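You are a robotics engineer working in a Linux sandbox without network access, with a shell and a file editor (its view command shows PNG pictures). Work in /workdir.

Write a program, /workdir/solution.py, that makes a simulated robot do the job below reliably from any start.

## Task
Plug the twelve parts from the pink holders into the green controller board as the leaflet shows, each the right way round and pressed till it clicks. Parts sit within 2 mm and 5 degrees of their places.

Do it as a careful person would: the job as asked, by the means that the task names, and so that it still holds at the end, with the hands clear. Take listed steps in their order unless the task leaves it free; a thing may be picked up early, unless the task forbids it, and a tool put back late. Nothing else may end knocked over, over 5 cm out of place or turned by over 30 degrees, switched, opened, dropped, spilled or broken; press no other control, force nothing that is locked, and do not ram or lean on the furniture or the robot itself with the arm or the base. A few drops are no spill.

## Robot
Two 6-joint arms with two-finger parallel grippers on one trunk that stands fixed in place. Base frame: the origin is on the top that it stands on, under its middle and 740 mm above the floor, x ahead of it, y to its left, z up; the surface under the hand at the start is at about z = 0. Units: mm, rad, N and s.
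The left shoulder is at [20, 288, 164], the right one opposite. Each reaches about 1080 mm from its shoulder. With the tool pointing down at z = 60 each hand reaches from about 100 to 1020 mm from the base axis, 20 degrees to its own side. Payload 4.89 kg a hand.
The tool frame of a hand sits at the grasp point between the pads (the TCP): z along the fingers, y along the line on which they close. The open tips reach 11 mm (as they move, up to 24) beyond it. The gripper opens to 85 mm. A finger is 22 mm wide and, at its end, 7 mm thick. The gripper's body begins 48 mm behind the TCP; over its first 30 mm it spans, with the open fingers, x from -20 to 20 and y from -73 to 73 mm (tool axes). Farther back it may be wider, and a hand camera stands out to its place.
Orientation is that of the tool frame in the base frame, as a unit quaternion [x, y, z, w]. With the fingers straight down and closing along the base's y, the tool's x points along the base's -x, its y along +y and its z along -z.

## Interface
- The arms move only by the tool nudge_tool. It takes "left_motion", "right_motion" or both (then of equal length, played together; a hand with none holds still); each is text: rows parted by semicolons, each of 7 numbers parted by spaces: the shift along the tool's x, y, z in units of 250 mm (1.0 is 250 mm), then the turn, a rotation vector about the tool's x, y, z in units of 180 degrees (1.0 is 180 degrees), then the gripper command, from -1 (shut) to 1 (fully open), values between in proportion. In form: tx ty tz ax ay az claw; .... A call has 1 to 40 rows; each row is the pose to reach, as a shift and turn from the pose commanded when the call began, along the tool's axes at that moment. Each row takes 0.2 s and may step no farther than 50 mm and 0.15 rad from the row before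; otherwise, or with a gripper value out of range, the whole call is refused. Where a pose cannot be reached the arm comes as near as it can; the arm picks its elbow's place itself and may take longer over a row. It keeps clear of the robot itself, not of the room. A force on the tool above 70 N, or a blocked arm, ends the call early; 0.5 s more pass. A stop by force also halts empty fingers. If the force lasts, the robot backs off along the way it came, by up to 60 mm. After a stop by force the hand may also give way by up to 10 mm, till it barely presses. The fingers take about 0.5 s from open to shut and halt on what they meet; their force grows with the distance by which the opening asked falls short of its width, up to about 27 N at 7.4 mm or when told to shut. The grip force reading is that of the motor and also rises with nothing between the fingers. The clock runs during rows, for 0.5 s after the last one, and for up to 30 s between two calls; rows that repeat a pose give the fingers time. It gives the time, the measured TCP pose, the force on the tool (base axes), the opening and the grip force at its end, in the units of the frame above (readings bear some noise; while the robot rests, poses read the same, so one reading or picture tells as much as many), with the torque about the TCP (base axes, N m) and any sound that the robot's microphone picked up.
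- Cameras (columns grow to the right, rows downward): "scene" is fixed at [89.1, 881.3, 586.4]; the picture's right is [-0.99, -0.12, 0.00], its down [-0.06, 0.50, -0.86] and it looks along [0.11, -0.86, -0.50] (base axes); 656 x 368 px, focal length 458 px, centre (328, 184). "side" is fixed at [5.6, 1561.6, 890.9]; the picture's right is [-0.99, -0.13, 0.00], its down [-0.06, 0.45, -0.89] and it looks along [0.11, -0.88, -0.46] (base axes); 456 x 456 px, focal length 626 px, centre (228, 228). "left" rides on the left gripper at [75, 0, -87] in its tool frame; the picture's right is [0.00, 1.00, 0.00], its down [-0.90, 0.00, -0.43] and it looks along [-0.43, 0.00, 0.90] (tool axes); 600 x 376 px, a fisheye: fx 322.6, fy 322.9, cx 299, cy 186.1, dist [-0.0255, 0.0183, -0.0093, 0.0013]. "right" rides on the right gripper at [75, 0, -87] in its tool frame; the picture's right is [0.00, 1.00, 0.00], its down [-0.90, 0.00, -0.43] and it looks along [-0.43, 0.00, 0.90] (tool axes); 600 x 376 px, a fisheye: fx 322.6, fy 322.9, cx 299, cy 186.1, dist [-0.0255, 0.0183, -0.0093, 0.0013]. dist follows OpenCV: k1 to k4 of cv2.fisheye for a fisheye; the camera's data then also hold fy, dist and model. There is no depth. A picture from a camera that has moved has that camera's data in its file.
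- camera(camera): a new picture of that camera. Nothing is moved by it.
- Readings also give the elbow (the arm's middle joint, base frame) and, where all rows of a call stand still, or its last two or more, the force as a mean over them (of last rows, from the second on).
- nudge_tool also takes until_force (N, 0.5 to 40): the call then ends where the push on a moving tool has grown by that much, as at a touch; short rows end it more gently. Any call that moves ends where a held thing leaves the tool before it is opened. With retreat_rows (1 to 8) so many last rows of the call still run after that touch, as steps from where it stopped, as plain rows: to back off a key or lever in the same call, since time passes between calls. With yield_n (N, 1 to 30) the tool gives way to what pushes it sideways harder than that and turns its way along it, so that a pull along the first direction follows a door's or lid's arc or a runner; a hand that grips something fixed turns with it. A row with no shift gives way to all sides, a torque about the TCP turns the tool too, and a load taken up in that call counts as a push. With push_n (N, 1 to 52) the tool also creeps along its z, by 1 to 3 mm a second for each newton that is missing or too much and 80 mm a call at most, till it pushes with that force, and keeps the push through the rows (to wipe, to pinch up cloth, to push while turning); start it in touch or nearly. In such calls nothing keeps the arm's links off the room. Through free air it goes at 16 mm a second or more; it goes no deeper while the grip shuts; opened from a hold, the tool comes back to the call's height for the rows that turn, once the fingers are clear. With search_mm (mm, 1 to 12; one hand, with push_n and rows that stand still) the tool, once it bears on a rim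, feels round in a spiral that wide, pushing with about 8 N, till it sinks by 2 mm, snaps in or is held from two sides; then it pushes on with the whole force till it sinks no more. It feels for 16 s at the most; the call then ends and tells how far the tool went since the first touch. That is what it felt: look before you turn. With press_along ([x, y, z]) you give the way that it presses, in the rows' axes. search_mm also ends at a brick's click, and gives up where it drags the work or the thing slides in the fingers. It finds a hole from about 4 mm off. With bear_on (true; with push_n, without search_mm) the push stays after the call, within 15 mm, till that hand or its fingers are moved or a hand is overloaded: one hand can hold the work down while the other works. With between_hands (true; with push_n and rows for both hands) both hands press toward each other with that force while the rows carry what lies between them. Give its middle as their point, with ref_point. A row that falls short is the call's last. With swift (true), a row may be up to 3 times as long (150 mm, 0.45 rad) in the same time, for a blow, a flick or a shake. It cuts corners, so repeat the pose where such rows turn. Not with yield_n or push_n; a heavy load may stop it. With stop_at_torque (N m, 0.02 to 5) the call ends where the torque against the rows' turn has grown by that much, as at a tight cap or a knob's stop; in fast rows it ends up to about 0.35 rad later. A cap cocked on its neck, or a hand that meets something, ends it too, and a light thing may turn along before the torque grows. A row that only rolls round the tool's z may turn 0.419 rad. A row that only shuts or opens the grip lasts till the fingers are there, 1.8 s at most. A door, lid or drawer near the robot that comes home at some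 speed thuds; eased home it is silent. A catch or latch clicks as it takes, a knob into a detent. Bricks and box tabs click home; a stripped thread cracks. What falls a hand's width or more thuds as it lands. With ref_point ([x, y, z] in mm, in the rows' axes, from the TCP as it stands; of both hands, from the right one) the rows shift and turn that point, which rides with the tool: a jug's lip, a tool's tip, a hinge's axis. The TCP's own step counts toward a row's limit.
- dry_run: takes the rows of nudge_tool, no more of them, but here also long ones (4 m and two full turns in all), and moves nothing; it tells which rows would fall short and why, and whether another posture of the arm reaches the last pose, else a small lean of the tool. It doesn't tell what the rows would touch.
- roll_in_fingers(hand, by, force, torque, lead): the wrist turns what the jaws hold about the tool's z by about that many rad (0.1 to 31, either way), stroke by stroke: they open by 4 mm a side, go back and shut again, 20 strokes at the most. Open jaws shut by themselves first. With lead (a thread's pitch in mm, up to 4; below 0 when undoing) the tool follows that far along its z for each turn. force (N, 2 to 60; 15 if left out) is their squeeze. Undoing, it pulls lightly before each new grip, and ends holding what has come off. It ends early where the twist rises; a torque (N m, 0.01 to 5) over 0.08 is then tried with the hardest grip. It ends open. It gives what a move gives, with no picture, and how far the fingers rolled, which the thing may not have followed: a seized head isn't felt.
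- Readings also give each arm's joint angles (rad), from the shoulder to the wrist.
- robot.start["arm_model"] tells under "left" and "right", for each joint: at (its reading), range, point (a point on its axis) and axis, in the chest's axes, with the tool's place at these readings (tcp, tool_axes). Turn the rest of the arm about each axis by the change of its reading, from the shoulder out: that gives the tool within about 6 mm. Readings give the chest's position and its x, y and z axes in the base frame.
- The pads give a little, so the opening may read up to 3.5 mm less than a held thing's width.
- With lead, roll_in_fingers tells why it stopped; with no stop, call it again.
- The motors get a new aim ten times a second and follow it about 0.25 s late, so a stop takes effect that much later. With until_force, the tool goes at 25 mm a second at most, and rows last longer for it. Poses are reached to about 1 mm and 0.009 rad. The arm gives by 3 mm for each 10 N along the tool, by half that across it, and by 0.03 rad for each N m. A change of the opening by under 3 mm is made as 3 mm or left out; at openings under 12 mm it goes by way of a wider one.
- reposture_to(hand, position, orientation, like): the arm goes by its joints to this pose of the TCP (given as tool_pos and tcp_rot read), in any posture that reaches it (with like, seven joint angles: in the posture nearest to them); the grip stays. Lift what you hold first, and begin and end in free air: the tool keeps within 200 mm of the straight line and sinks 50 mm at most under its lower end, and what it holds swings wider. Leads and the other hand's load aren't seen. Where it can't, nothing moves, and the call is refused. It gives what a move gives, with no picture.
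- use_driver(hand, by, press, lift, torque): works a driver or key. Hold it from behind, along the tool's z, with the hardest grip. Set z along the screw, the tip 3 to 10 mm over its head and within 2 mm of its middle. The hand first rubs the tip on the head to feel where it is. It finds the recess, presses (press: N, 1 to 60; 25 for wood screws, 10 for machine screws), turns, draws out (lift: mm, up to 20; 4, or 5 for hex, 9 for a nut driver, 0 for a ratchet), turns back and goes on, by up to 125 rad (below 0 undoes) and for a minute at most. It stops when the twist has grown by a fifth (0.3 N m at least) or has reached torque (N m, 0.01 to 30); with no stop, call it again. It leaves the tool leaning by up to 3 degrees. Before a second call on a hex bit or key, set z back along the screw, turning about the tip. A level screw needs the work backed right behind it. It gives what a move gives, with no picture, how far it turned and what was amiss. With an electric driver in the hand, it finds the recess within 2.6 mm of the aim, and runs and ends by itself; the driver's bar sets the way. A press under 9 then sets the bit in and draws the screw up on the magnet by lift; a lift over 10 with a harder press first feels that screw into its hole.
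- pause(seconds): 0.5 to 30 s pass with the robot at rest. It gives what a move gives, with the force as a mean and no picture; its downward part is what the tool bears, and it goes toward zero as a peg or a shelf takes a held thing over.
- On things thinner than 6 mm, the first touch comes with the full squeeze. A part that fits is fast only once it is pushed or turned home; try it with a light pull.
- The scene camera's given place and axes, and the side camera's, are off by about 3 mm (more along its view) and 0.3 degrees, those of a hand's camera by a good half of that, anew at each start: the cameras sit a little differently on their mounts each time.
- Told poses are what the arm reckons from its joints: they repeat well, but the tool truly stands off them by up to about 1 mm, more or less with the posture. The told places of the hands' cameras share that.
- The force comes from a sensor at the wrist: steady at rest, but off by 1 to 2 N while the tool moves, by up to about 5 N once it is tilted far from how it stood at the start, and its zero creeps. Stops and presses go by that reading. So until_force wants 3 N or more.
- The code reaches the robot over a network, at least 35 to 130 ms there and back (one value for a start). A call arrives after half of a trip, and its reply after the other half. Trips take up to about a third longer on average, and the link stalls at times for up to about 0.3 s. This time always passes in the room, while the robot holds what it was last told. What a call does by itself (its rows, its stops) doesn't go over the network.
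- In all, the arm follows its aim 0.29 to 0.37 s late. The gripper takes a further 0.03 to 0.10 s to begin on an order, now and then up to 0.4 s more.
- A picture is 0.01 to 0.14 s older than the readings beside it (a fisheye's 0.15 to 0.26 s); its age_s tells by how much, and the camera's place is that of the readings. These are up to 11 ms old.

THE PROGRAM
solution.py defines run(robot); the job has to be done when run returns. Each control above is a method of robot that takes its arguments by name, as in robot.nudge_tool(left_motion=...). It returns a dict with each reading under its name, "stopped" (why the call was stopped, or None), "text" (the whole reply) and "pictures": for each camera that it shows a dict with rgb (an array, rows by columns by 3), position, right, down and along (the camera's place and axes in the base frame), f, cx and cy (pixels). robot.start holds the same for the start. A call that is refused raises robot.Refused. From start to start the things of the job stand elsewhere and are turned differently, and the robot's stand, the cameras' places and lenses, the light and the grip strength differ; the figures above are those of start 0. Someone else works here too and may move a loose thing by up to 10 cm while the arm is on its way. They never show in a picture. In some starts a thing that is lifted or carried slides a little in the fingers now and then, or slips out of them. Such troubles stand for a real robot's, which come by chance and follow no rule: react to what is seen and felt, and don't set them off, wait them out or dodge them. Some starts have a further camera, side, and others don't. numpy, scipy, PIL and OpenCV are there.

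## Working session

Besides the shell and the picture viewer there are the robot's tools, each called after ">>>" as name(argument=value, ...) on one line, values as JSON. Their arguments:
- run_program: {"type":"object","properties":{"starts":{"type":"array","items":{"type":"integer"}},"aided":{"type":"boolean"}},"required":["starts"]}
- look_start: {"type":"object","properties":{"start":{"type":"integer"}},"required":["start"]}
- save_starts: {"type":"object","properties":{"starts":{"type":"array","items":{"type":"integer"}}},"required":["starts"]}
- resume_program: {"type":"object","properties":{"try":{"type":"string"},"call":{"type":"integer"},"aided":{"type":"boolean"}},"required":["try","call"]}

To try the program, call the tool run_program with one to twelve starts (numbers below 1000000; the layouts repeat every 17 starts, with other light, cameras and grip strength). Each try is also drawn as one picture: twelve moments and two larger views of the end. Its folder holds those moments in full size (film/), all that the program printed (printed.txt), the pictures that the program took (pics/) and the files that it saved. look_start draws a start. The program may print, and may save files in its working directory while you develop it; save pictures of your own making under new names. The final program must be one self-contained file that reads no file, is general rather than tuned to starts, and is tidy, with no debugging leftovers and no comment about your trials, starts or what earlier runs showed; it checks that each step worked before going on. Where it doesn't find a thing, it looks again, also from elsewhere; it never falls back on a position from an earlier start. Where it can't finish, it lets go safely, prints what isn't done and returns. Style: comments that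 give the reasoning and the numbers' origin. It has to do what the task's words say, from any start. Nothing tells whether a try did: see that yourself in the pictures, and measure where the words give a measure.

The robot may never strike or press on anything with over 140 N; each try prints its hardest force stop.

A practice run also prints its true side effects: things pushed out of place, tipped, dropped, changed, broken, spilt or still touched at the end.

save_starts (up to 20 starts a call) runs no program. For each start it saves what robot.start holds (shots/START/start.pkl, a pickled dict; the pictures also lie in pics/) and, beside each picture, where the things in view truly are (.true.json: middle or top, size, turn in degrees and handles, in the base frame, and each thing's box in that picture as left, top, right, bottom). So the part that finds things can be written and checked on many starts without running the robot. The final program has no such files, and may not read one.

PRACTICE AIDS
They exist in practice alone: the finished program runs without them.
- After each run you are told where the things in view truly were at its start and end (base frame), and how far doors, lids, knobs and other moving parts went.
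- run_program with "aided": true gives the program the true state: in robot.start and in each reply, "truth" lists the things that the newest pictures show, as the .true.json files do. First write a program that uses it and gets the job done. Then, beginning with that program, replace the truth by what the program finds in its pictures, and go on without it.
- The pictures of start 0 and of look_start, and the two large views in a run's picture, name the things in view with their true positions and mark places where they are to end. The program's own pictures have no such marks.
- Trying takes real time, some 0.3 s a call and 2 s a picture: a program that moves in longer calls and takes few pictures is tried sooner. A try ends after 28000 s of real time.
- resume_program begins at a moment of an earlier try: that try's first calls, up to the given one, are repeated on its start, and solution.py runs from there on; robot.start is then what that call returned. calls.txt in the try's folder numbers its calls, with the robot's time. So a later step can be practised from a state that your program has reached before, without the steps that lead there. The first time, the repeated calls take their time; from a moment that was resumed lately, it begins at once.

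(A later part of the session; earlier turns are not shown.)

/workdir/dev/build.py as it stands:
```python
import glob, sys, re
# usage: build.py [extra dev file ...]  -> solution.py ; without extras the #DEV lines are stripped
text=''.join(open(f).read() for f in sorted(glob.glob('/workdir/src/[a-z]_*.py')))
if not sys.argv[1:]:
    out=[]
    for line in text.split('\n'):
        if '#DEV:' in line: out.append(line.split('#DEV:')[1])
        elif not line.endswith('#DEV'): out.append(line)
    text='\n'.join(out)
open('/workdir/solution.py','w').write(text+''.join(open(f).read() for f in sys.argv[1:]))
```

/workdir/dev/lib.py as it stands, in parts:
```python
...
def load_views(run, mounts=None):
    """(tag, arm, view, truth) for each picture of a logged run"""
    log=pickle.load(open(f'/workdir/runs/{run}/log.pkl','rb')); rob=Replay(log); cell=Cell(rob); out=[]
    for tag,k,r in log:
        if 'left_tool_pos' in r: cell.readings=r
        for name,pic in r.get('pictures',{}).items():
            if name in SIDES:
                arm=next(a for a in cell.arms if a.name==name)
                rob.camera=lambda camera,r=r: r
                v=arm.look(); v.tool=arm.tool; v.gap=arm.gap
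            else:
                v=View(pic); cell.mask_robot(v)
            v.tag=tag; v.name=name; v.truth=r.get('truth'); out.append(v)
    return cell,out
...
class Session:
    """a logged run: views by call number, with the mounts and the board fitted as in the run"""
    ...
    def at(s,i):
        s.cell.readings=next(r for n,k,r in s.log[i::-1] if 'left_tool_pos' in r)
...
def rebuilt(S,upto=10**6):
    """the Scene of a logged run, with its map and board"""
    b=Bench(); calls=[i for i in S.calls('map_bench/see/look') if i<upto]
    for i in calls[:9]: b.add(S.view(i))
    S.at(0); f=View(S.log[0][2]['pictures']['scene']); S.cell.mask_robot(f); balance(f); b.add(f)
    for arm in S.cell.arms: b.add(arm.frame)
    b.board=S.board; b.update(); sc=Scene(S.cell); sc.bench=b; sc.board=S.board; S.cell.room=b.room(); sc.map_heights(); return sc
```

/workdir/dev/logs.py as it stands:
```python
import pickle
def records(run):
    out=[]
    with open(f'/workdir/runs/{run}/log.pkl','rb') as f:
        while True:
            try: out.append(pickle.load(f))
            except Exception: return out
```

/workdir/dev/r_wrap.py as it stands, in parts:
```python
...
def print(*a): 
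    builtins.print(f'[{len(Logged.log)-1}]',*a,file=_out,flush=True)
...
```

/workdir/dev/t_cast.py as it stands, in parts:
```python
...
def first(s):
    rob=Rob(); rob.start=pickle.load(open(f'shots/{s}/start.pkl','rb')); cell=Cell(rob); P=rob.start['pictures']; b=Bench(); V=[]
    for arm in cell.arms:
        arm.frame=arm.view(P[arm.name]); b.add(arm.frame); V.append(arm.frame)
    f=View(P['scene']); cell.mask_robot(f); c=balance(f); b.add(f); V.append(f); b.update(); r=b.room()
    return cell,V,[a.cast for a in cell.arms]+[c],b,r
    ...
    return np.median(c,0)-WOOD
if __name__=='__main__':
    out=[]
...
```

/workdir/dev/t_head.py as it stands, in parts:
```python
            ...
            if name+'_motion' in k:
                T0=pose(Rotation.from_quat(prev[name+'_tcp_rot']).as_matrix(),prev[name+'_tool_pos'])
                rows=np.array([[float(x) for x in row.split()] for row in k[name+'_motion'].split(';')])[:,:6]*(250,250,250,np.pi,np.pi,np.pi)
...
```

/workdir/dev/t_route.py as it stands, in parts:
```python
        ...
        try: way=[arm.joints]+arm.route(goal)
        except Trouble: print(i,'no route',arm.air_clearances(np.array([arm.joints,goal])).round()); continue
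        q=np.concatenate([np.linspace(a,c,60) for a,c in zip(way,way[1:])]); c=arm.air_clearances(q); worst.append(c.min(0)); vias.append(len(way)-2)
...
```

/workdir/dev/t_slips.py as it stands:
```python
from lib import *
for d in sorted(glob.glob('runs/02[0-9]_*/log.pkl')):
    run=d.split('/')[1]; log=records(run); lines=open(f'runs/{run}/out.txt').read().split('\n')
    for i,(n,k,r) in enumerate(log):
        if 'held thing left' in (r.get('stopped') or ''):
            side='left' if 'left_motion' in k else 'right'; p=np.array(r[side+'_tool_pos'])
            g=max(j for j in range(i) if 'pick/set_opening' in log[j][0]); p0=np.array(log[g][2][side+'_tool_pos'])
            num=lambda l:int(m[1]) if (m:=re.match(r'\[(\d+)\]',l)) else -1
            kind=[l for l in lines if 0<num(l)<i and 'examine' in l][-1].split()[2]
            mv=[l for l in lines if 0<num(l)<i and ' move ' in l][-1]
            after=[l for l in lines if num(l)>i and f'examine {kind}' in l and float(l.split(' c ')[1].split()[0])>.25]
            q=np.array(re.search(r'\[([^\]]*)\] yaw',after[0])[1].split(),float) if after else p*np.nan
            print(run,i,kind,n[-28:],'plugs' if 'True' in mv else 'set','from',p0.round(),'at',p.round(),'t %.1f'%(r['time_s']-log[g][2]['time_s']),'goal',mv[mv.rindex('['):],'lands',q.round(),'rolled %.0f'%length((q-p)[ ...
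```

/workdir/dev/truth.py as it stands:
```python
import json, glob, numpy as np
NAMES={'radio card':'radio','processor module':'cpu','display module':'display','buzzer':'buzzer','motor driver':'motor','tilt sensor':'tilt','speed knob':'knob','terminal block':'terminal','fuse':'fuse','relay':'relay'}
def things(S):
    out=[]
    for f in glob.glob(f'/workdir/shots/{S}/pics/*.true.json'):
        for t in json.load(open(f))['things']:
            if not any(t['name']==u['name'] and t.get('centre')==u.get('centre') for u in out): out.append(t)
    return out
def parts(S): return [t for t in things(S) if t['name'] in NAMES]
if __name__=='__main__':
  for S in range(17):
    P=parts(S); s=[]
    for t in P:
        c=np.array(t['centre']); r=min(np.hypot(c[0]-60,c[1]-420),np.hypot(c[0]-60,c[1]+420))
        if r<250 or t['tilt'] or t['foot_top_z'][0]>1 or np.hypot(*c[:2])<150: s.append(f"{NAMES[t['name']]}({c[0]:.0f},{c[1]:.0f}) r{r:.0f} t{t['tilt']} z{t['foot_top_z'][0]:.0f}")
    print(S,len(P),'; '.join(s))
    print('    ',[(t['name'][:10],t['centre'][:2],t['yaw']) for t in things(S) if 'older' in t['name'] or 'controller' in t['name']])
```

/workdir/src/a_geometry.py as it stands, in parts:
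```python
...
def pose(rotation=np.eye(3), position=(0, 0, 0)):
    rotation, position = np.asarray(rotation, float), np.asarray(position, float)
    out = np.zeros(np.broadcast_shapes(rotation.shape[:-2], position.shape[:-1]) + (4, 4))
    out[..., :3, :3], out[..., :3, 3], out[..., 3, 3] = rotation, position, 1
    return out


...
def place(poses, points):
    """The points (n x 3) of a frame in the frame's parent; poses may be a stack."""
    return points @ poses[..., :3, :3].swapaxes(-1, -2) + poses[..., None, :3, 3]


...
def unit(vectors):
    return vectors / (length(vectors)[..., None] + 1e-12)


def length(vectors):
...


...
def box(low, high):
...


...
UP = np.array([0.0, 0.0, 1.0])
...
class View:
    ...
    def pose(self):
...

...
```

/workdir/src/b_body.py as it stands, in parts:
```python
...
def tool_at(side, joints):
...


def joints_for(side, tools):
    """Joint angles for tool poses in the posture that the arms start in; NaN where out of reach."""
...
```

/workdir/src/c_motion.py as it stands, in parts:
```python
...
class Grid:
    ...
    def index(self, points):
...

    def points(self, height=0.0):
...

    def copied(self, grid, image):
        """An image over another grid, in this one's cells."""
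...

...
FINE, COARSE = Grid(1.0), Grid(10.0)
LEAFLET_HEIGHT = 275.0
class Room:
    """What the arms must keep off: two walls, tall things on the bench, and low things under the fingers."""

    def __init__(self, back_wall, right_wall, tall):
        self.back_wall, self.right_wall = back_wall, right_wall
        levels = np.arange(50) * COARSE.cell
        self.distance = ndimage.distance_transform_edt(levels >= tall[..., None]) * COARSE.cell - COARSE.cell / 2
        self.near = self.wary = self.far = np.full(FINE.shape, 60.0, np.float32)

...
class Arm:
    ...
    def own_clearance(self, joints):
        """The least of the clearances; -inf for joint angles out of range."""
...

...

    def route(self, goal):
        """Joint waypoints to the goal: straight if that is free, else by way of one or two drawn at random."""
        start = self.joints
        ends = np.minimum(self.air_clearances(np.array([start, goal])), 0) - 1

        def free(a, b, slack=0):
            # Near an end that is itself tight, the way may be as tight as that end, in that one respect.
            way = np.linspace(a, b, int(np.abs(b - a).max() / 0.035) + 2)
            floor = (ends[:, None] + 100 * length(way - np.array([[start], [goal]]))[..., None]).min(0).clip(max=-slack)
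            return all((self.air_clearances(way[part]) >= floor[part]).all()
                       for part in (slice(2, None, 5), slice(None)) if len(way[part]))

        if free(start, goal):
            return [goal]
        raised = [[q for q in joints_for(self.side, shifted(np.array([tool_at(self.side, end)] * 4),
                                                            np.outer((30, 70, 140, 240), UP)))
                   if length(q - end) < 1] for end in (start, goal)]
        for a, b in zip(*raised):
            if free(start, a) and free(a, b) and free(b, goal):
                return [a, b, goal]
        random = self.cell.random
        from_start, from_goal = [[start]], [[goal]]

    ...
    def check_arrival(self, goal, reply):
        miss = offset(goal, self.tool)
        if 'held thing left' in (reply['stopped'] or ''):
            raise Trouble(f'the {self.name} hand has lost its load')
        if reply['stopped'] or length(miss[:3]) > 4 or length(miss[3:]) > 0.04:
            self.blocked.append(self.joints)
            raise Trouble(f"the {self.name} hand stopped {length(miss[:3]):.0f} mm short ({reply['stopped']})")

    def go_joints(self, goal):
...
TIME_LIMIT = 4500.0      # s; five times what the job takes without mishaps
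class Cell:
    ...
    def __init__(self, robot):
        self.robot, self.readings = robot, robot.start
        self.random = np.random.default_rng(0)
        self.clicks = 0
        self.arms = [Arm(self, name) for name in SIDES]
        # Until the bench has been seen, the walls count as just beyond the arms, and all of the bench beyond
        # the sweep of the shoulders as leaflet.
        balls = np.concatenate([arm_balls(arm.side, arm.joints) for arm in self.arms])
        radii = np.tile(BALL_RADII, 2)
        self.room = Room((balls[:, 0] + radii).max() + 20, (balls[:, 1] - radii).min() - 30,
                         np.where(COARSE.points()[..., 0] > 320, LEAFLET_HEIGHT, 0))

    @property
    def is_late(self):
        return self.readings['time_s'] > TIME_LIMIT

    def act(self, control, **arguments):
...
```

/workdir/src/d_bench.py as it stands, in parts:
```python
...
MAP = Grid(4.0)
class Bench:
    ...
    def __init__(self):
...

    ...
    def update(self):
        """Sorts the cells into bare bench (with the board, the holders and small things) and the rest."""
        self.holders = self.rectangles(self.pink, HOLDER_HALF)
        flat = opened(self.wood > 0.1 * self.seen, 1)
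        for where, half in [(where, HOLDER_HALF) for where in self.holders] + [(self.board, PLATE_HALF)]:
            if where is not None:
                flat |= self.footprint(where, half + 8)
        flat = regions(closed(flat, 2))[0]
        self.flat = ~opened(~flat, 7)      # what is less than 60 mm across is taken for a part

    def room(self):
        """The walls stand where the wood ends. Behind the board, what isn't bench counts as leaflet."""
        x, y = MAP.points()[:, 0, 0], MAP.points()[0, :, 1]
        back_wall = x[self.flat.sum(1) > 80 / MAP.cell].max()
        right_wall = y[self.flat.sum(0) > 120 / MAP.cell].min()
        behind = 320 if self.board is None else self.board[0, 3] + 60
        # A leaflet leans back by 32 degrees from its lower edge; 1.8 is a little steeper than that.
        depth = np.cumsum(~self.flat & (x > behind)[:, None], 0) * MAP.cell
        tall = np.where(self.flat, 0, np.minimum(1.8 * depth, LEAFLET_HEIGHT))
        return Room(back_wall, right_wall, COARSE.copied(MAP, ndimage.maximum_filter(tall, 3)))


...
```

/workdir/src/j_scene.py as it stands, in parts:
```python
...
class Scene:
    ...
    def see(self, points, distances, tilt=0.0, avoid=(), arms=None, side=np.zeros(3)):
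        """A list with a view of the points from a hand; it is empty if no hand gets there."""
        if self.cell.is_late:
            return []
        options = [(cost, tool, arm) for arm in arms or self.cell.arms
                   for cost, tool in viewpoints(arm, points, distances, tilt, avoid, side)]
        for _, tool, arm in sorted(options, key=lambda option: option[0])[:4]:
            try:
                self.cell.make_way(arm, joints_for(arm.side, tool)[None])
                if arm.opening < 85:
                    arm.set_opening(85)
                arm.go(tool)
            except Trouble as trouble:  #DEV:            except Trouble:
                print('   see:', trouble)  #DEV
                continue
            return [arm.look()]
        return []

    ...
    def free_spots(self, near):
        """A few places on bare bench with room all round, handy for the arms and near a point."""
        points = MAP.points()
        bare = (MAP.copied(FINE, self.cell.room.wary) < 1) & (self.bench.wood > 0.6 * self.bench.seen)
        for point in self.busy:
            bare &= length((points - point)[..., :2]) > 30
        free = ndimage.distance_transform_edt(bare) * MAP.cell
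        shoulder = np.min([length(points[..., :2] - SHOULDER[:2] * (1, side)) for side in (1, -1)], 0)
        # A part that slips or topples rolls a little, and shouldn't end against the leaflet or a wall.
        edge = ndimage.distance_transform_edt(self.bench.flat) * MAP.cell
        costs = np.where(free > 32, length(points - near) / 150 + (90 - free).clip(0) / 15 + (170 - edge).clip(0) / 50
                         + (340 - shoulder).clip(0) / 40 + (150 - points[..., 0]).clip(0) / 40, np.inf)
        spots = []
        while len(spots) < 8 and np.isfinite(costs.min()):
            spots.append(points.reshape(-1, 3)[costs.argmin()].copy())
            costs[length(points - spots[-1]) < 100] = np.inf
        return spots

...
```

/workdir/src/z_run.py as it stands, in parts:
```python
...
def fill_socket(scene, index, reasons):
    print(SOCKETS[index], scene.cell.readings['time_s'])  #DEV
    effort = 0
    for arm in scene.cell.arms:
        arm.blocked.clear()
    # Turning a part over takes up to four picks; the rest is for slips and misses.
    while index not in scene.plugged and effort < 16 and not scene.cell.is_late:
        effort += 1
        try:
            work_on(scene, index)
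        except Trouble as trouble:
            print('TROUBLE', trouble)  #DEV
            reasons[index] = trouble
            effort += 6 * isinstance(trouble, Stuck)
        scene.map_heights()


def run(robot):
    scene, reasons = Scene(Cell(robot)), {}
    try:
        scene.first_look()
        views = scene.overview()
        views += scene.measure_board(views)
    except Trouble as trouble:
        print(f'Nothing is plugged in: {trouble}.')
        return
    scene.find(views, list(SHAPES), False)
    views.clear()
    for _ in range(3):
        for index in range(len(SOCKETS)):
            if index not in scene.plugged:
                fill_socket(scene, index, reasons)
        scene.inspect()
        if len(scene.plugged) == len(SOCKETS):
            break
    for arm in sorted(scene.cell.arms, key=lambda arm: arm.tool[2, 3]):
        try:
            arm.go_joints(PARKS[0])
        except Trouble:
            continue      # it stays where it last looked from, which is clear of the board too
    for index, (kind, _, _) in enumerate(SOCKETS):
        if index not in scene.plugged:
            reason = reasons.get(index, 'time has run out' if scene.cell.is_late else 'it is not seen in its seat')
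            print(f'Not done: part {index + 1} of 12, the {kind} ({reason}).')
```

```bash
cd /workdir; python dev/t_slips.py | cut -c1-220; cat > dev/t_carry.py <<'EOF'
from lib import *
def path(log,i):
    n,k,r=log[i]; side='left' if 'left_motion' in k else 'right'; p=next(r for n,k,r in log[i-1::-1] if 'left_tool_pos' in r)
    T=pose(Rotation.from_quat(p[side+'_tcp_rot']).as_matrix(),p[side+'_tool_pos'])
    rows=np.array([l.split() for l in k[side+'_motion'].split(';')],float)
    return np.r_[T[None,:3,3],place(T,rows[:,:3]*250)]
if __name__=='__main__':
  out=[]
  for d in sorted(glob.glob('runs/02[4-9]_*/log.pkl')+glob.glob('runs/03*/log.pkl')):
    run=d.split('/')[1]
    if 'start114' in run and run<'027': continue
    if sys.argv[1:] and not run.startswith(tuple(sys.argv[1:])): continue
    S=Session(run); sc=rebuilt(S); log=S.log; edge=ndimage.distance_transform_edt(sc.bench.flat)*MAP.cell
    calls=[i for i in S.calls('carry/come_over/go/go_joints')]
    for i in calls:
        if i-1 in calls: continue
        j=i
        while j+1 in calls: j+=1
        P=np.concatenate([path(log,m) for m in range(i,j+1)]); P=np.concatenate([np.linspace(a,b,4) for a,b in zip(P,P[1:])]); e=edge[MAP.index(P)]
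        out.append((int(run.split('start')[1]),i,'plug/' in log[i][0],length(P[0]-P[-1]),length(np.diff(P,axis=0)).sum(),P[:,2].max(),P[:,0].max(),P[:,0].min(),e.min(),min(e[0],e[-1]),log[j][2]['time_s']-log[i-1][2].get('time_s',np.nan)))
  out=np.array(out); np.set_printoptions(threshold=100000,precision=0)
  for plug in (1,0):
    o=out[out[:,2]==plug]; print('plug',plug,len(o)); print(np.nanpercentile(o[:,3:],[0,10,50,75,90,97,100],axis=0))
  print(out[(out[:,5]>150)|(out[:,8]<np.minimum(out[:,9]-15,60))])
EOF
python dev/t_carry.py
```

```text
020_start33 135 buzzer carry/come_over/go/go_joints plugs from [151.  84.  31.] at [295. -66. 101.] t 4.3 goal [ 364. -127.   14.] lands [118. -19.  12.] rolled 183 
020_start4 169 buzzer carry/come_over/go/go_joints set from [  69. -138.   30.] at [472.  98.  98.] t 7.5 goal [495. 125.  12.] lands [431.  93.   8.] rolled 41 
020_start4 1669 buzzer carry/come_over/go/go_joints set from [ 470. -520.   32.] at [ 469. -519.   78.] t 3.1 goal [ 482. -508.    0.] lands [ 455. -517.   10.] rolled 14 
021_start10 267 tilt l:work/plug/_carry/go_joints plugs from [163.  18.  32.] at [262.  38.  87.] t 11.9 goal [314.  38.  14.] lands [210.  39.  11.] rolled 52 
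021_start10 582 terminal carry/come_over/go/go_joints plugs from [ 537. -214.   33.] at [ 396. -115.   91.] t 5.5 goal [264. -78.  14.] lands [ 504. -182.    8.] rolled 128 
021_start11 237 buzzer rk/set_down/_carry/go_joints set from [ 537. -337.   28.] at [548. 377. 232.] t 15.6 goal [398. 390.  12.] lands [494. 249.  10.] rolled 139 thud
021_start11 310 buzzer carry/come_over/go/go_joints plugs from [495. 407.  35.] at [497. 300. 224.] t 6.2 goal [313. -25.  14.] lands [497. 312.  10.] rolled 12 thud
021_start11 333 buzzer carry/come_over/go/go_joints plugs from [497. 312.  34.] at [490. 262. 150.] t 4.3 goal [313. -25.  14.] lands [493. 280.  10.] rolled 19 thud
021_start11 699 fuse e_tool:pick/lift/reach/slide plugs from [212.  89.  50.] at [213.  89.  88.] t 1.4 goal [213.  91.  13.] lands [214.  90.  29.] rolled 2 
021_start12 321 motor carry/come_over/go/go_joints plugs from [ 428. -215.   32.] at [ 349. -118.   92.] t 3.9 goal [313. -76.  14.] lands [ 381. -154.   14.] rolled 48 
021_start12 489 relay carry/come_over/go/go_joints plugs from [ 98. 108.  37.] at [165.  48.  98.] t 5.8 goal [263. -18.  14.] lands [155.  56.  14.] rolled 12 
021_start12 534 terminal carry/come_over/go/go_joints plugs from [427. 110.  33.] at [399. 112.  81.] t 3.5 goal [263.  98.  14.] lands [ 146. -263.   11.] rolled 452 
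021_start12 651 terminal carry/come_over/go/go_joints plugs from [ 98. 108.  34.] at [154. 111.  83.] t 4.1 goal [263.  98.  14.] lands [138. 112.  11.] rolled 16 
021_start8 358 buzzer carry/come_over/go/go_joints plugs from [402. 222.  34.] at [ 311. -125.   98.] t 6.7 goal [ 312. -126.   14.] lands [ 357. -366.   11.] rolled 245 
021_start8 473 motor carry/come_over/go/go_joints plugs from [ 47. 115.  32.] at [262.  48.  92.] t 14.3 goal [262.  48.  14.] lands [ 242. -230.   22.] rolled 279 
022_start13 94 display carry/come_over/go/go_joints plugs from [ 248. -348.   44.] at [ 264. -314.   91.] t 3.4 goal [314. -70.  14.] lands [ 136. -238.   10.] rolled 149 
022_start13 185 buzzer carry/come_over/go/go_joints plugs from [ 270. -439.   33.] at [ 319. -374.   77.] t 5.4 goal [ 314. -128.   14.] lands [ 324. -467.   10.] rolled 93 
022_start13 273 tilt carry/come_over/go/go_joints plugs from [130. 103.  33.] at [171.  64.  89.] t 5.3 goal [264. -12.  14.] lands [139.  87.   8.] rolled 40 
022_start13 364 motor carry/come_over/go/go_joints plugs from [ 364. -241.   32.] at [ 299. -170.   90.] t 10.5 goal [ 264. -128.   14.] lands [ 341. -195.   12.] rolled 49 
022_start13 411 motor carry/come_over/go/go_joints set from [ 479. -302.   27.] at [ 468. -314.   93.] t 7.1 goal [ 490. -308.    0.] lands [ 592. -216.   11.] rolled 158 
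022_start13 688 terminal carry/come_over/go/go_joints plugs from [ 72. 129.  33.] at [164.  68.  93.] t 3.3 goal [214.  46.  14.] lands [ 379. -317.   11.] rolled 441 
023_start12 72 radio e_tool:pick/lift/reach/slide plugs from [ 500. -298.   33.] at [ 500. -298.   77.] t 1.7 goal [363.  98.  13.] lands [ 500. -298.   10.] rolled 0 
023_start13 53 radio ol:work/set_down/carry/slide set from [387. 292.  29.] at [ 475. -351.   50.] t 17.0 goal [ 486. -348.    0.] lands [ 402. -369.   10.] rolled 75 
023_start13 217 radio carry/come_over/go/go_joints set from [ 485. -351.   26.] at [ 486. -348.   72.] t 5.7 goal [ 486. -348.   19.] lands [ 487. -350.   10.] rolled 1 
023_start13 240 radio ol:work/set_down/carry/slide set from [ 486. -350.   28.] at [ 486. -348.   47.] t 8.7 goal [ 486. -348.   19.] lands [ 483. -352.   10.] rolled 4 
023_start2 129 cpu carry/come_over/go/go_joints set from [ 105. -196.   25.] at [ 219. -228.   72.] t 3.6 goal [ 454. -224.    0.] lands [ 156. -211.    9.] rolled 66 
023_start4 261 knob carry/come_over/go/go_joints set from [  81. -127.   29.] at [302.  62. 172.] t 5.8 goal [498. 192.   0.] lands [333.  60.   9.] rolled 31 thud
023_start4 374 motor carry/come_over/go/go_joints plugs from [499. 192.  32.] at [476.  65.  84.] t 3.5 goal [ 313. -177.   13.] lands [490. 113.  12.] rolled 50 
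023_start4 506 relay e_tool:pick/lift/reach/slide plugs from [496. 190.  37.] at [497. 191.  82.] t 1.8 goal [ 263. -119.   13.] lands [497. 190.  14.] rolled 1 
023_start4 532 relay carry/come_over/go/go_joints plugs from [496. 190.  36.] at [457.  88.  86.] t 3.3 goal [ 263. -119.   13.] lands [507. 103.   8.] rolled 52 
023_start9 329 motor e_tool:pick/lift/reach/slide set from [146.  28.  34.] at [145.  26.  52.] t 1.0 goal [ 406. -368.    0.] lands [ 358. -251.   12.] rolled 350 
024_start102 72 cpu carry/come_over/go/go_joints plugs from [334. 375.  32.] at [313.  38.  91.] t 6.5 goal [313.  39.  13.] lands [314.  46.  28.] rolled 8 
024_start102 279 motor e_tool:pick/lift/reach/slide plugs from [ 446. -328.   32.] at [ 446. -329.   77.] t 1.7 goal [264. -77.  13.] lands [ 447. -328.   12.] rolled 1 
024_start102 303 motor carry/come_over/go/go_joints plugs from [ 446. -329.   32.] at [ 409. -232.   81.] t 4.3 goal [264. -77.  13.] lands [ 446. -244.   11.] rolled 38 
024_start104 172 buzzer carry/come_over/go/go_joints set from [  99. -795.   30.] at [ 244. -877.   73.] t 7.1 goal [ 298. -924.    0.] lands [ 275. -838.   11.] rolled 50 
024_start104 237 buzzer carry/come_over/go/go_joints plugs from [ 299. -924.   35.] at [ 340. -843.   94.] t 3.9 goal [ 364. -577.   14.] lands [ 317. -886.   12.] rolled 49 
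024_start104 449 fuse e_tool:work/plug/carry/slide plugs from [ 486. -315.   37.] at [ 264. -448.   70.] t 6.3 goal [ 264. -461.   13.] lands [ 253. -487.   20.] rolled 40 
024_start105 74 cpu carry/come_over/go/go_joints plugs from [400. 178.  32.] at [405. 111.  84.] t 4.9 goal [362. -61.  13.] lands [406. 125.   9.] rolled 14 
024_start105 202 motor carry/come_over/go/go_joints plugs from [159. -89.  32.] at [215. -66.  82.] t 4.1 goal [312.  -3.  13.] lands [  97. -144.   12.] rolled 141 
024_start105 318 terminal carry/come_over/go/go_joints plugs from [160. 103.  33.] at [261.  -3.  92.] t 15.7 goal [262.  -3.  13.] lands [ 272. -236.    8.] rolled 234 
024_start105 358 terminal carry/come_over/go/go_joints set from [196.  -4.  28.] at [ 519. -362.   72.] t 19.3 goal [ 530. -344.    0.] lands [ 503. -389.    8.] rolled 32 
024_start105 437 terminal carry/come_over/go/go_joints plugs from [ 530. -345.   34.] at [ 409. -232.   96.] t 4.2 goal [ 262. -177.   13.] lands [ 456. -267.   11.] rolled 58 
024_start106 200 motor ool:recover/lift/reach/slide set from [ 243. -458.   30.] at [498. 185.  54.] t 16.5 goal [502. 192.   0.] lands [495. 200.  12.] rolled 16 
025_start109 75 cpu carry/come_over/go/go_joints plugs from [ 188. -102.   32.] at [256. -94.  83.] t 7.5 goal [363. -61.  13.] lands [199. -52.  15.] rolled 71 
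025_start111 56 radio carry/come_over/go/go_joints set from [299. 111.  40.] at [332. 140.  88.] t 3.8 goal [ 486. -384.    0.] lands [343. 106.  10.] rolled 36 
025_start111 129 cpu carry/come_over/go/go_joints plugs from [463. 266.  33.] at [462. 261. 148.] t 3.4 goal [313. -10.  14.] lands [468. 263.   9.] rolled 7 
025_start111 217 tilt carry/come_over/go/go_joints plugs from [210. 102.  33.] at [247.  31.  91.] t 8.1 goal [263. -10.  14.] lands [218.  18.  25.] rolled 31 
025_start113 333 terminal carry/come_over/go/go_joints set from [434. 362.  26.] at [405. 248. 122.] t 4.1 goal [ 438. -360.    0.] lands [369. 333.   8.] rolled 93 
026_start115 236 knob carry/come_over/go/go_joints set from [ 461. -375.   29.] at [ 457. -392.  111.] t 4.3 goal [ 398. -448.    0.] lands [ 522. -429.    8.] rolled 74 thud
026_start116 51 radio carry/come_over/go/go_joints plugs from [214. -68.  33.] at [222. -66.  78.] t 3.4 goal [363.  -4.  13.] lands [196. -76.  12.] rolled 29 
026_start116 77 radio carry/come_over/go/go_joints set from [182. -74.  28.] at [446. 193.  77.] t 9.2 goal [494. 216.   0.] lands [417. 121.  10.] rolled 77 
026_start116 197 buzzer carry/come_over/go/go_joints set from [476. 225.  27.] at [656. -14. 393.] t 9.6 goal [ 474. -536.    0.] lands [nan nan nan] rolled nan thud
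026_start116 617 terminal carry/come_over/go/go_joints plugs from [163.  46.  33.] at [170.  42.  79.] t 3.8 goal [263.  -4.  13.] lands [435. -18.  11.] rolled 271 
026_start118 137 buzzer carry/come_over/go/go_joints plugs from [152.  91.  34.] at [280. -48. 106.] t 4.2 goal [ 363. -128.   14.] lands [244. -10.  20.] rolled 52 
026_start118 206 knob carry/come_over/go/go_joints set from [ 422. -121.   30.] at [ 445. -194.  107.] t 3.9 goal [ 438. -384.   11.] lands [ 264. -131.   10.] rolled 192 
plug 1 0
[nan nan nan nan nan nan nan nan]
plug 0 288
[[   1.    1.   72.  196.   47.    0.    0.    1.]
 [  87.  114.   90.  263.  129.   27.   61.    3.]
 [ 235.  251.   94.  377.  262.   93.  112.    7.]
 [ 335.  364.  107.  455.  313.  123.  152.    9.]
 [ 431.  597.  162.  501.  383.  164.  172.   13.]
 [ 551.  911.  324.  555.  466.  183.  190.   14.]
 [ 722. 1325.  617.  696.  557.  244.  244.   21.]]
[[ 102.  231.    0.  720. 1292.  342.  527.  271.    0.   80.   13.]
 [ 102.  376.    0.  310.  321.   90.  446.  264.   56.  155.    7.]
 [ 103.   69.    0.  252.  315.  120.  501.  363.   16.   96.    9.]
 [ 103.  115.    0.  536.  707.  145.  573.  141.   28.  113.   19.]
 [ 103.  159.    0.  471.  767.  233.  580.  363.    0.   84.    8.]
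 [ 103.  319.    0.  699. 1060.  325.  574.  185.    0.   79.   12.]
 [ 103.  341.    0.  477.  635.  166.  575.  263.    0.  172.    7.]
 [ 105.  355.    0.  482.  653.  143.  521.  196.    9.  152.   17.]
 [ 105.  382.    0.  397.  579.  142.  441.  275.   43.   92.    8.]
 [ 106.  196.    0.  692. 1038.  238.  527.  243.    0.  119.   12.]
 [ 106.  224.    0.  418.  433.   91.  494.  312.   50.  158.   16.]
 [ 106.  339.    0.  625.  815.  150.  497.  185.   24.   73.    9.]
 [ 106.  386.    0.  440.  454.   92.  501.  263.   59.  170.   11.]
 [ 107.  234.    0.  283.  288.   93.  473.  363.   45.  109.    5.]
 [ 108.   73.    0.  279.  343.  120.  470.  364.   20.   47.    6.]
 [ 108.  201.    0.  535.  594.  617.  377.  214.  104.  133.    6.]
 [ 109.  118.    0.  349.  419.  121.  504.  363.   29.  124.    5.]
 [ 109.  171.    0.  306.  629.  212.  492.  212.  143.  143.    8.]
 [ 110.   96.    0.  284.  290.   97.  379.  313.   52.   82.    3.]
 [ 110.  119.    0.  444.  801.  216.  444.  155.   14.  139.   10.]
 [ 110.  139.    0.  363.  518.  162.  445.  313.   11.  108.    9.]
 [ 110.  203.    0.  227.  372.  162.  265.   47.   72.   75.   13.]
 [ 110.  316.    0.  291.  361.  107.  445.  319.   38.  112.   10.]
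 [ 110.  361.    0.  411.  500.  121.  443.  213.   32.  172.   14.]
 [ 111.   56.    0.  327.  364.  322.  522.  299.    0.    0.    2.]
 [ 111.   82.    0.  514. 1325.  366.  539.  284.    0.  107.   21.]
 [ 111.  105.    0.  463.  975.  331.  506.  312.    0.  122.   12.]
 [ 111.  129.    0.  315.  462.  161.  465.  313.   16.   63.    1.]
 [ 111.  154.    0.  314.  462.  161.  471.  313.   11.   53.    5.]
 [ 111.  174.    0.  391.  494.  122.  368.  271.   45.  109.   12.]
 [ 111.  241.    0.  500.  801.  230.  421.  231.   36.  184.   11.]
 [ 111.  263.    0.  470.  566.  122.  424.  262.    9.  162.    7.]
 [ 111.  375.    0.  402.  667.  210.  473.   86.   65.   65.   12.]
 [ 111.  396.    0.  418.  723.  236.  494.  213.   11.  173.    8.]
 [ 111.  416.    0.  150.  291.  162.  210.  117.   89.   91.   12.]
 [ 112.   64.    0.  573. 1104.  339.  547.  399.    0.   48.   12.]
 [ 112.  107.    0.  456.  617.  162.  508.  364.    0.   71.    7.]
 [ 112.  151.    0.  235.  299.  120.  438.  365.   29.   59.    4.]
 [ 112.  309.    0.  215.  218.   96.  434.  264.   48.   70.    7.]
 [ 112.  331.    0.  484.  800.  213.  481.  181.   52.  141.    9.]
 [ 113.  212.    0.  330.  400.  121.  401.  263.   34.   73.    5.]
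 [ 113.  310.    0.  453.  545.  103.  443.  155.   39.  111.    7.]
 [ 113.  333.    0.  377.  412.  210.  505.  400.    0.    0.    2.]
 [ 113.  359.    0.  697. 1144.  323.  582.  368.    0.  145.   12.]
 [ 115.  191.    0.  390.  409.   86.  478.  239.   40.  183.    8.]
 [ 115.  359.    0.  374.  390.   93.  472.  263.   37.  159.    8.]
 [ 116.  172.    0.  568.  878.  213.  515.  208.   14.  136.   10.]
 [ 116.  196.    0.  550.  839.  407.  696.  476.    0.    0.    8.]
 [ 116.  487.    0.  467.  785.  223.  503.  331.    0.  144.   14.]
 [ 116.  666.    0.  328.  912.  370.  424.  132.   48.   48.   13.]
 [ 116.  692.    0.  427.  735.  214.  576.  166.  131.  156.    9.]
 [ 116.  734.    0.  547.  851.  231.  595.  263.    0.  152.    9.]
 [ 118.  206.    0.  263.  329.  108.  454.  422.   16.   40.    2.]
 [ 118.  264.    0.  552.  910.  214.  467.  159.   11.  129.   11.]
 [ 119.  206.    0.  722. 1296.  342.  530.  270.    0.   80.   13.]
 [ 119.  255.    0.  312.  322.   91.  448.  262.   54.  154.    6.]]
numpy/lib/_nanfunctions_impl.py:1616: RuntimeWarning: Mean of empty slice
  return np.nanmean(a, axis, out=out, keepdims=keepdims)
```

```bash
cd /workdir; cp -r src /tmp/src_026; python - <<'EOF'
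def sub(f,old,new):
    s=open(f).read(); assert s.count(old)==1,(f,old,s.count(old)); open(f,'w').write(s.replace(old,new))
f='src/c_motion.py'
sub(f,'''    def __init__(self, back_wall, right_wall, tall):
        self.back_wall, self.right_wall = back_wall, right_wall
''','''    def __init__(self, back_wall, right_wall, tall, margins):
        self.back_wall, self.right_wall = back_wall, right_wall
        self.margins = margins      # how far the open bench reaches round each cell
''')
sub(f,'''    def route(self, goal):
        """Joint waypoints to the goal: straight if that is free, else by way of one or two drawn at random."""
''','''    def carrying_ways(self, goal):
        """Joint waypoints for a load, the safest first.

        What slips from low down over open bench doesn't roll far, and is found and picked up again.
        """
        ends, shares = np.array([self.joints, goal]), np.linspace(0, 1, 7)[:, None]
        plain, (a, b) = tool_at(self.side, np.linspace(*ends, 7)), tool_at(self.side, ends)[:, :3, 3]
        bow, aside = np.sin(np.pi * shares), np.cross(unit(b - a + 1e-6), UP)
        lines = np.array([plain[:, :3, 3]] + [a + shares * (b - a) + bow * swerve * aside + bow ** 0.3 * rise * UP
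                                              for swerve in range(-180, 181, 45) for rise in (15, 45, 90, 150)])
        risks = 1 + (lines[..., 2] - 90).clip(0) / 60 + (110 - self.cell.room.margins[COARSE.index(lines)]).clip(0) / 25
        costs = (length(np.diff(lines, axis=1)).sum(1) + 200) * risks.mean(1)
        costs[0] *= 0.85      # the plain way has no corners
        for i in np.argsort(costs):
            way = np.r_[ends[:1], joints_for(self.side, pose(plain[:, :3, :3], lines[i]))[1:-1], ends[1:]] if i else ends
            if (self.own_clearance(way[1:-1]) > 0).all() and (i == 0 or np.abs(np.diff(way, axis=0)).max() < 1.2):
                yield list(way)

    def route(self, goal):
        """Joint waypoints to the goal: straight if that is free, else by way of one or two drawn at random."""
''')
sub(f,'''        if free(start, goal):
            return [goal]
''','''        for way in self.carrying_ways(goal) if len(self.load) else [[start, goal]]:
            if all(map(free, way, way[1:])):
                return way[1:]
''')
sub(f,'''            self.blocked.append(self.joints)
            raise''','''            self.blocked.append(self.joints)
            self.cell.knocks += any(words in (reply['stopped'] or '') for words in ('was blocked', 'passed its limit'))
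            raise''')
sub(f,'''        self.clicks = 0
''','''        self.clicks = self.knocks = 0
''')
sub(f,'''np.where(COARSE.points()[..., 0] > 320, LEAFLET_HEIGHT, 0))''','''np.where(COARSE.points()[..., 0] > 320, LEAFLET_HEIGHT, 0), np.zeros(COARSE.shape))''')
sub(f,'''    def is_late(self):
        return self.readings['time_s'] > TIME_LIMIT
''','''    def reason_to_stop(self):
        if self.knocks > 2:      # the map of the room must be wrong, and going on would do harm
            return 'the arms keep meeting things that were not seen'
        return 'time has run out' if self.readings['time_s'] > TIME_LIMIT else None
''')
sub('src/j_scene.py','if self.cell.is_late:','if self.cell.reason_to_stop:')
sub('src/z_run.py','and not scene.cell.is_late:','and not scene.cell.reason_to_stop:')
sub('src/z_run.py',"reason = reasons.get(index, 'time has run out' if scene.cell.is_late else 'it is not seen in its seat')","reason = scene.cell.reason_to_stop or reasons.get(index, 'it is not seen in its seat')")
f='src/d_bench.py'
sub(f,'''is taken for a part
''','''is taken for a part
        self.margins = ndimage.distance_transform_edt(self.flat) * MAP.cell
''')
sub(f,'''        return Room(back_wall, right_wall, COARSE.copied(MAP, ndimage.maximum_filter(tall, 3)))''','''        return Room(back_wall, right_wall, COARSE.copied(MAP, ndimage.maximum_filter(tall, 3)),
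                    COARSE.copied(MAP, self.margins))''')
f='src/j_scene.py'
sub(f,'''        edge = ndimage.distance_transform_edt(self.bench.flat) * MAP.cell
        costs = np.where(free > 32, length(points - near) / 150 + (90 - free).clip(0) / 15 + (170 - edge).clip(0) / 50
''','''        edge = (170 - self.bench.margins).clip(0)
        costs = np.where(free > 32, length(points - near) / 150 + (90 - free).clip(0) / 15 + edge / 50
''')
EOF
sed -n 1,60p src/a_geometry.py
cat > dev/t_route2.py <<'EOF'
from lib import *
from t_carry import path
out=[]
for d in sorted(glob.glob('runs/02[4-6]_*/log.pkl')):
    run=d.split('/')[1]
    if 'start114' in run: continue
    S=Session(run); sc=rebuilt(S); log=S.log; edge=sc.bench.margins
    calls=[i for i in S.calls('carry/come_over/go/go_joints')]
    for i in calls:
        if i-1 in calls: continue
        j=i
        while j+1 in calls: j+=1
        if log[j][2]['stopped']: continue
        P=np.concatenate([path(log,m) for m in range(i,j+1)])
        arm=next(a for a in S.cell.arms if a.name+'_motion' in S.log[i][1]); S.at(j); goal=arm.joints; S.at(i-1)
        arm.load=box((-10,-10,5),(10,10,30)); t0=time.process_time()
        try: way=[arm.joints]+arm.route(goal)
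        except Trouble: print(run,i,'no route'); continue
        t=time.process_time()-t0
        Q=tool_at(arm.side,np.concatenate([np.linspace(a,c,30) for a,c in zip(way,way[1:])]))[:,:3,3]
        f=lambda P:(length(np.diff(P,axis=0)).sum(),P[:,2].max(),P[:,0].min(),edge[MAP.index(P)].min())
        out.append((int(run.split('start')[1]),i,length(P[0]-P[-1]),min(edge[MAP.index(P[[0,-1]])]),*f(P),len(way),*f(Q),t*100))
out=np.array(out); np.set_printoptions(threshold=100000,precision=0)
print(np.percentile(out[:,2:],[0,3,10,50,75,90,97,100],axis=0)); print(np.bincount(out[:,8].astype(int)))
print(out[(out[:,10]>150)|(out[:,12]<np.minimum(out[:,3]-15,60))])
EOF
python dev/t_route2.py
```

```text
"""Plugs twelve parts into the controller board in the leaflet's order.

Lengths are in mm. A pose is a 4 x 4 matrix in the robot's base frame unless its name says otherwise.
"""
import itertools

import cv2
import numpy as np
from scipy import ndimage
from scipy.spatial.transform import Rotation


# ---------------------------------------------------------------- poses and pictures

def pose(rotation=np.eye(3), position=(0, 0, 0)):
    rotation, position = np.asarray(rotation, float), np.asarray(position, float)
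    out = np.zeros(np.broadcast_shapes(rotation.shape[:-2], position.shape[:-1]) + (4, 4))
    out[..., :3, :3], out[..., :3, 3], out[..., 3, 3] = rotation, position, 1
    return out


def turn(axis, angle):
    """Rotation matrices about the axis 'x', 'y' or 'z' (rad)."""
    angle = np.asarray(angle, float)
    i, j, k = {'x': (1, 2, 0), 'y': (2, 0, 1), 'z': (0, 1, 2)}[axis]
    out = np.zeros(angle.shape + (3, 3))
    out[..., i, i] = out[..., j, j] = np.cos(angle)
    out[..., j, i], out[..., i, j], out[..., k, k] = np.sin(angle), -np.sin(angle), 1
    return out


def place(poses, points):
    """The points (n x 3) of a frame in the frame's parent; poses may be a stack."""
    return points @ poses[..., :3, :3].swapaxes(-1, -2) + poses[..., None, :3, 3]


def shifted(poses, by):
    out = np.array(poses)
    out[..., :3, 3] += by
    return out


def nudged(start, step):
    """The pose shifted by step[:3] and turned by step[3:], both in its own axes."""
    return start @ pose(Rotation.from_rotvec(step[3:]).as_matrix(), step[:3])


def offset(start, end):
    """The step with which nudged() leads from start to end."""
    between = inverse(start) @ end
    return np.concatenate([between[..., :3, 3], Rotation.from_matrix(between[..., :3, :3]).as_rotvec()], -1)


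def unit(vectors):
    return vectors / (length(vectors)[..., None] + 1e-12)


def length(vectors):
    return np.linalg.norm(vectors, axis=-1)

[[   1.   36.    1.   72.   47.    0.    2.    1.   71.   47.   36.    0.]
 [   4.   52.    6.   73.   75.    0.    2.    5.   73.   75.   52.    0.]
 [  89.   63.  114.   90.  125.   33.    2.   96.   87.  125.   64.    1.]
 [ 236.  112.  249.   93.  262.   92.    2.  244.   93.  258.  106.    1.]
 [ 335.  151.  363.  106.  313.  122.    7.  345.  100.  312.  129.    2.]
 [ 432.  172.  598.  161.  364.  164.    7.  450.  103.  360.  164.    2.]
 [ 553.  187.  914.  323.  465.  182.    7.  592.  113.  467.  182.    2.]
 [ 722.  244. 1325.  617.  557.  244.    7.  785.  617.  556.  243.    5.]]
[  0   0 178   0   0   0   0  89]
[[108. 201. 535. 133. 594. 617. 214. 104.   2. 592. 617. 214. 104.   1.]
 [112. 331. 484. 141. 800. 213. 181.  54.   7. 553. 162. 181. 141.   5.]]
```

```bash
cd /workdir; python dev/build.py && python dev/lint.py; cp solution.py /tmp/final_027.py; python dev/build.py dev/r_wrap.py
```

```text
(no output)
```

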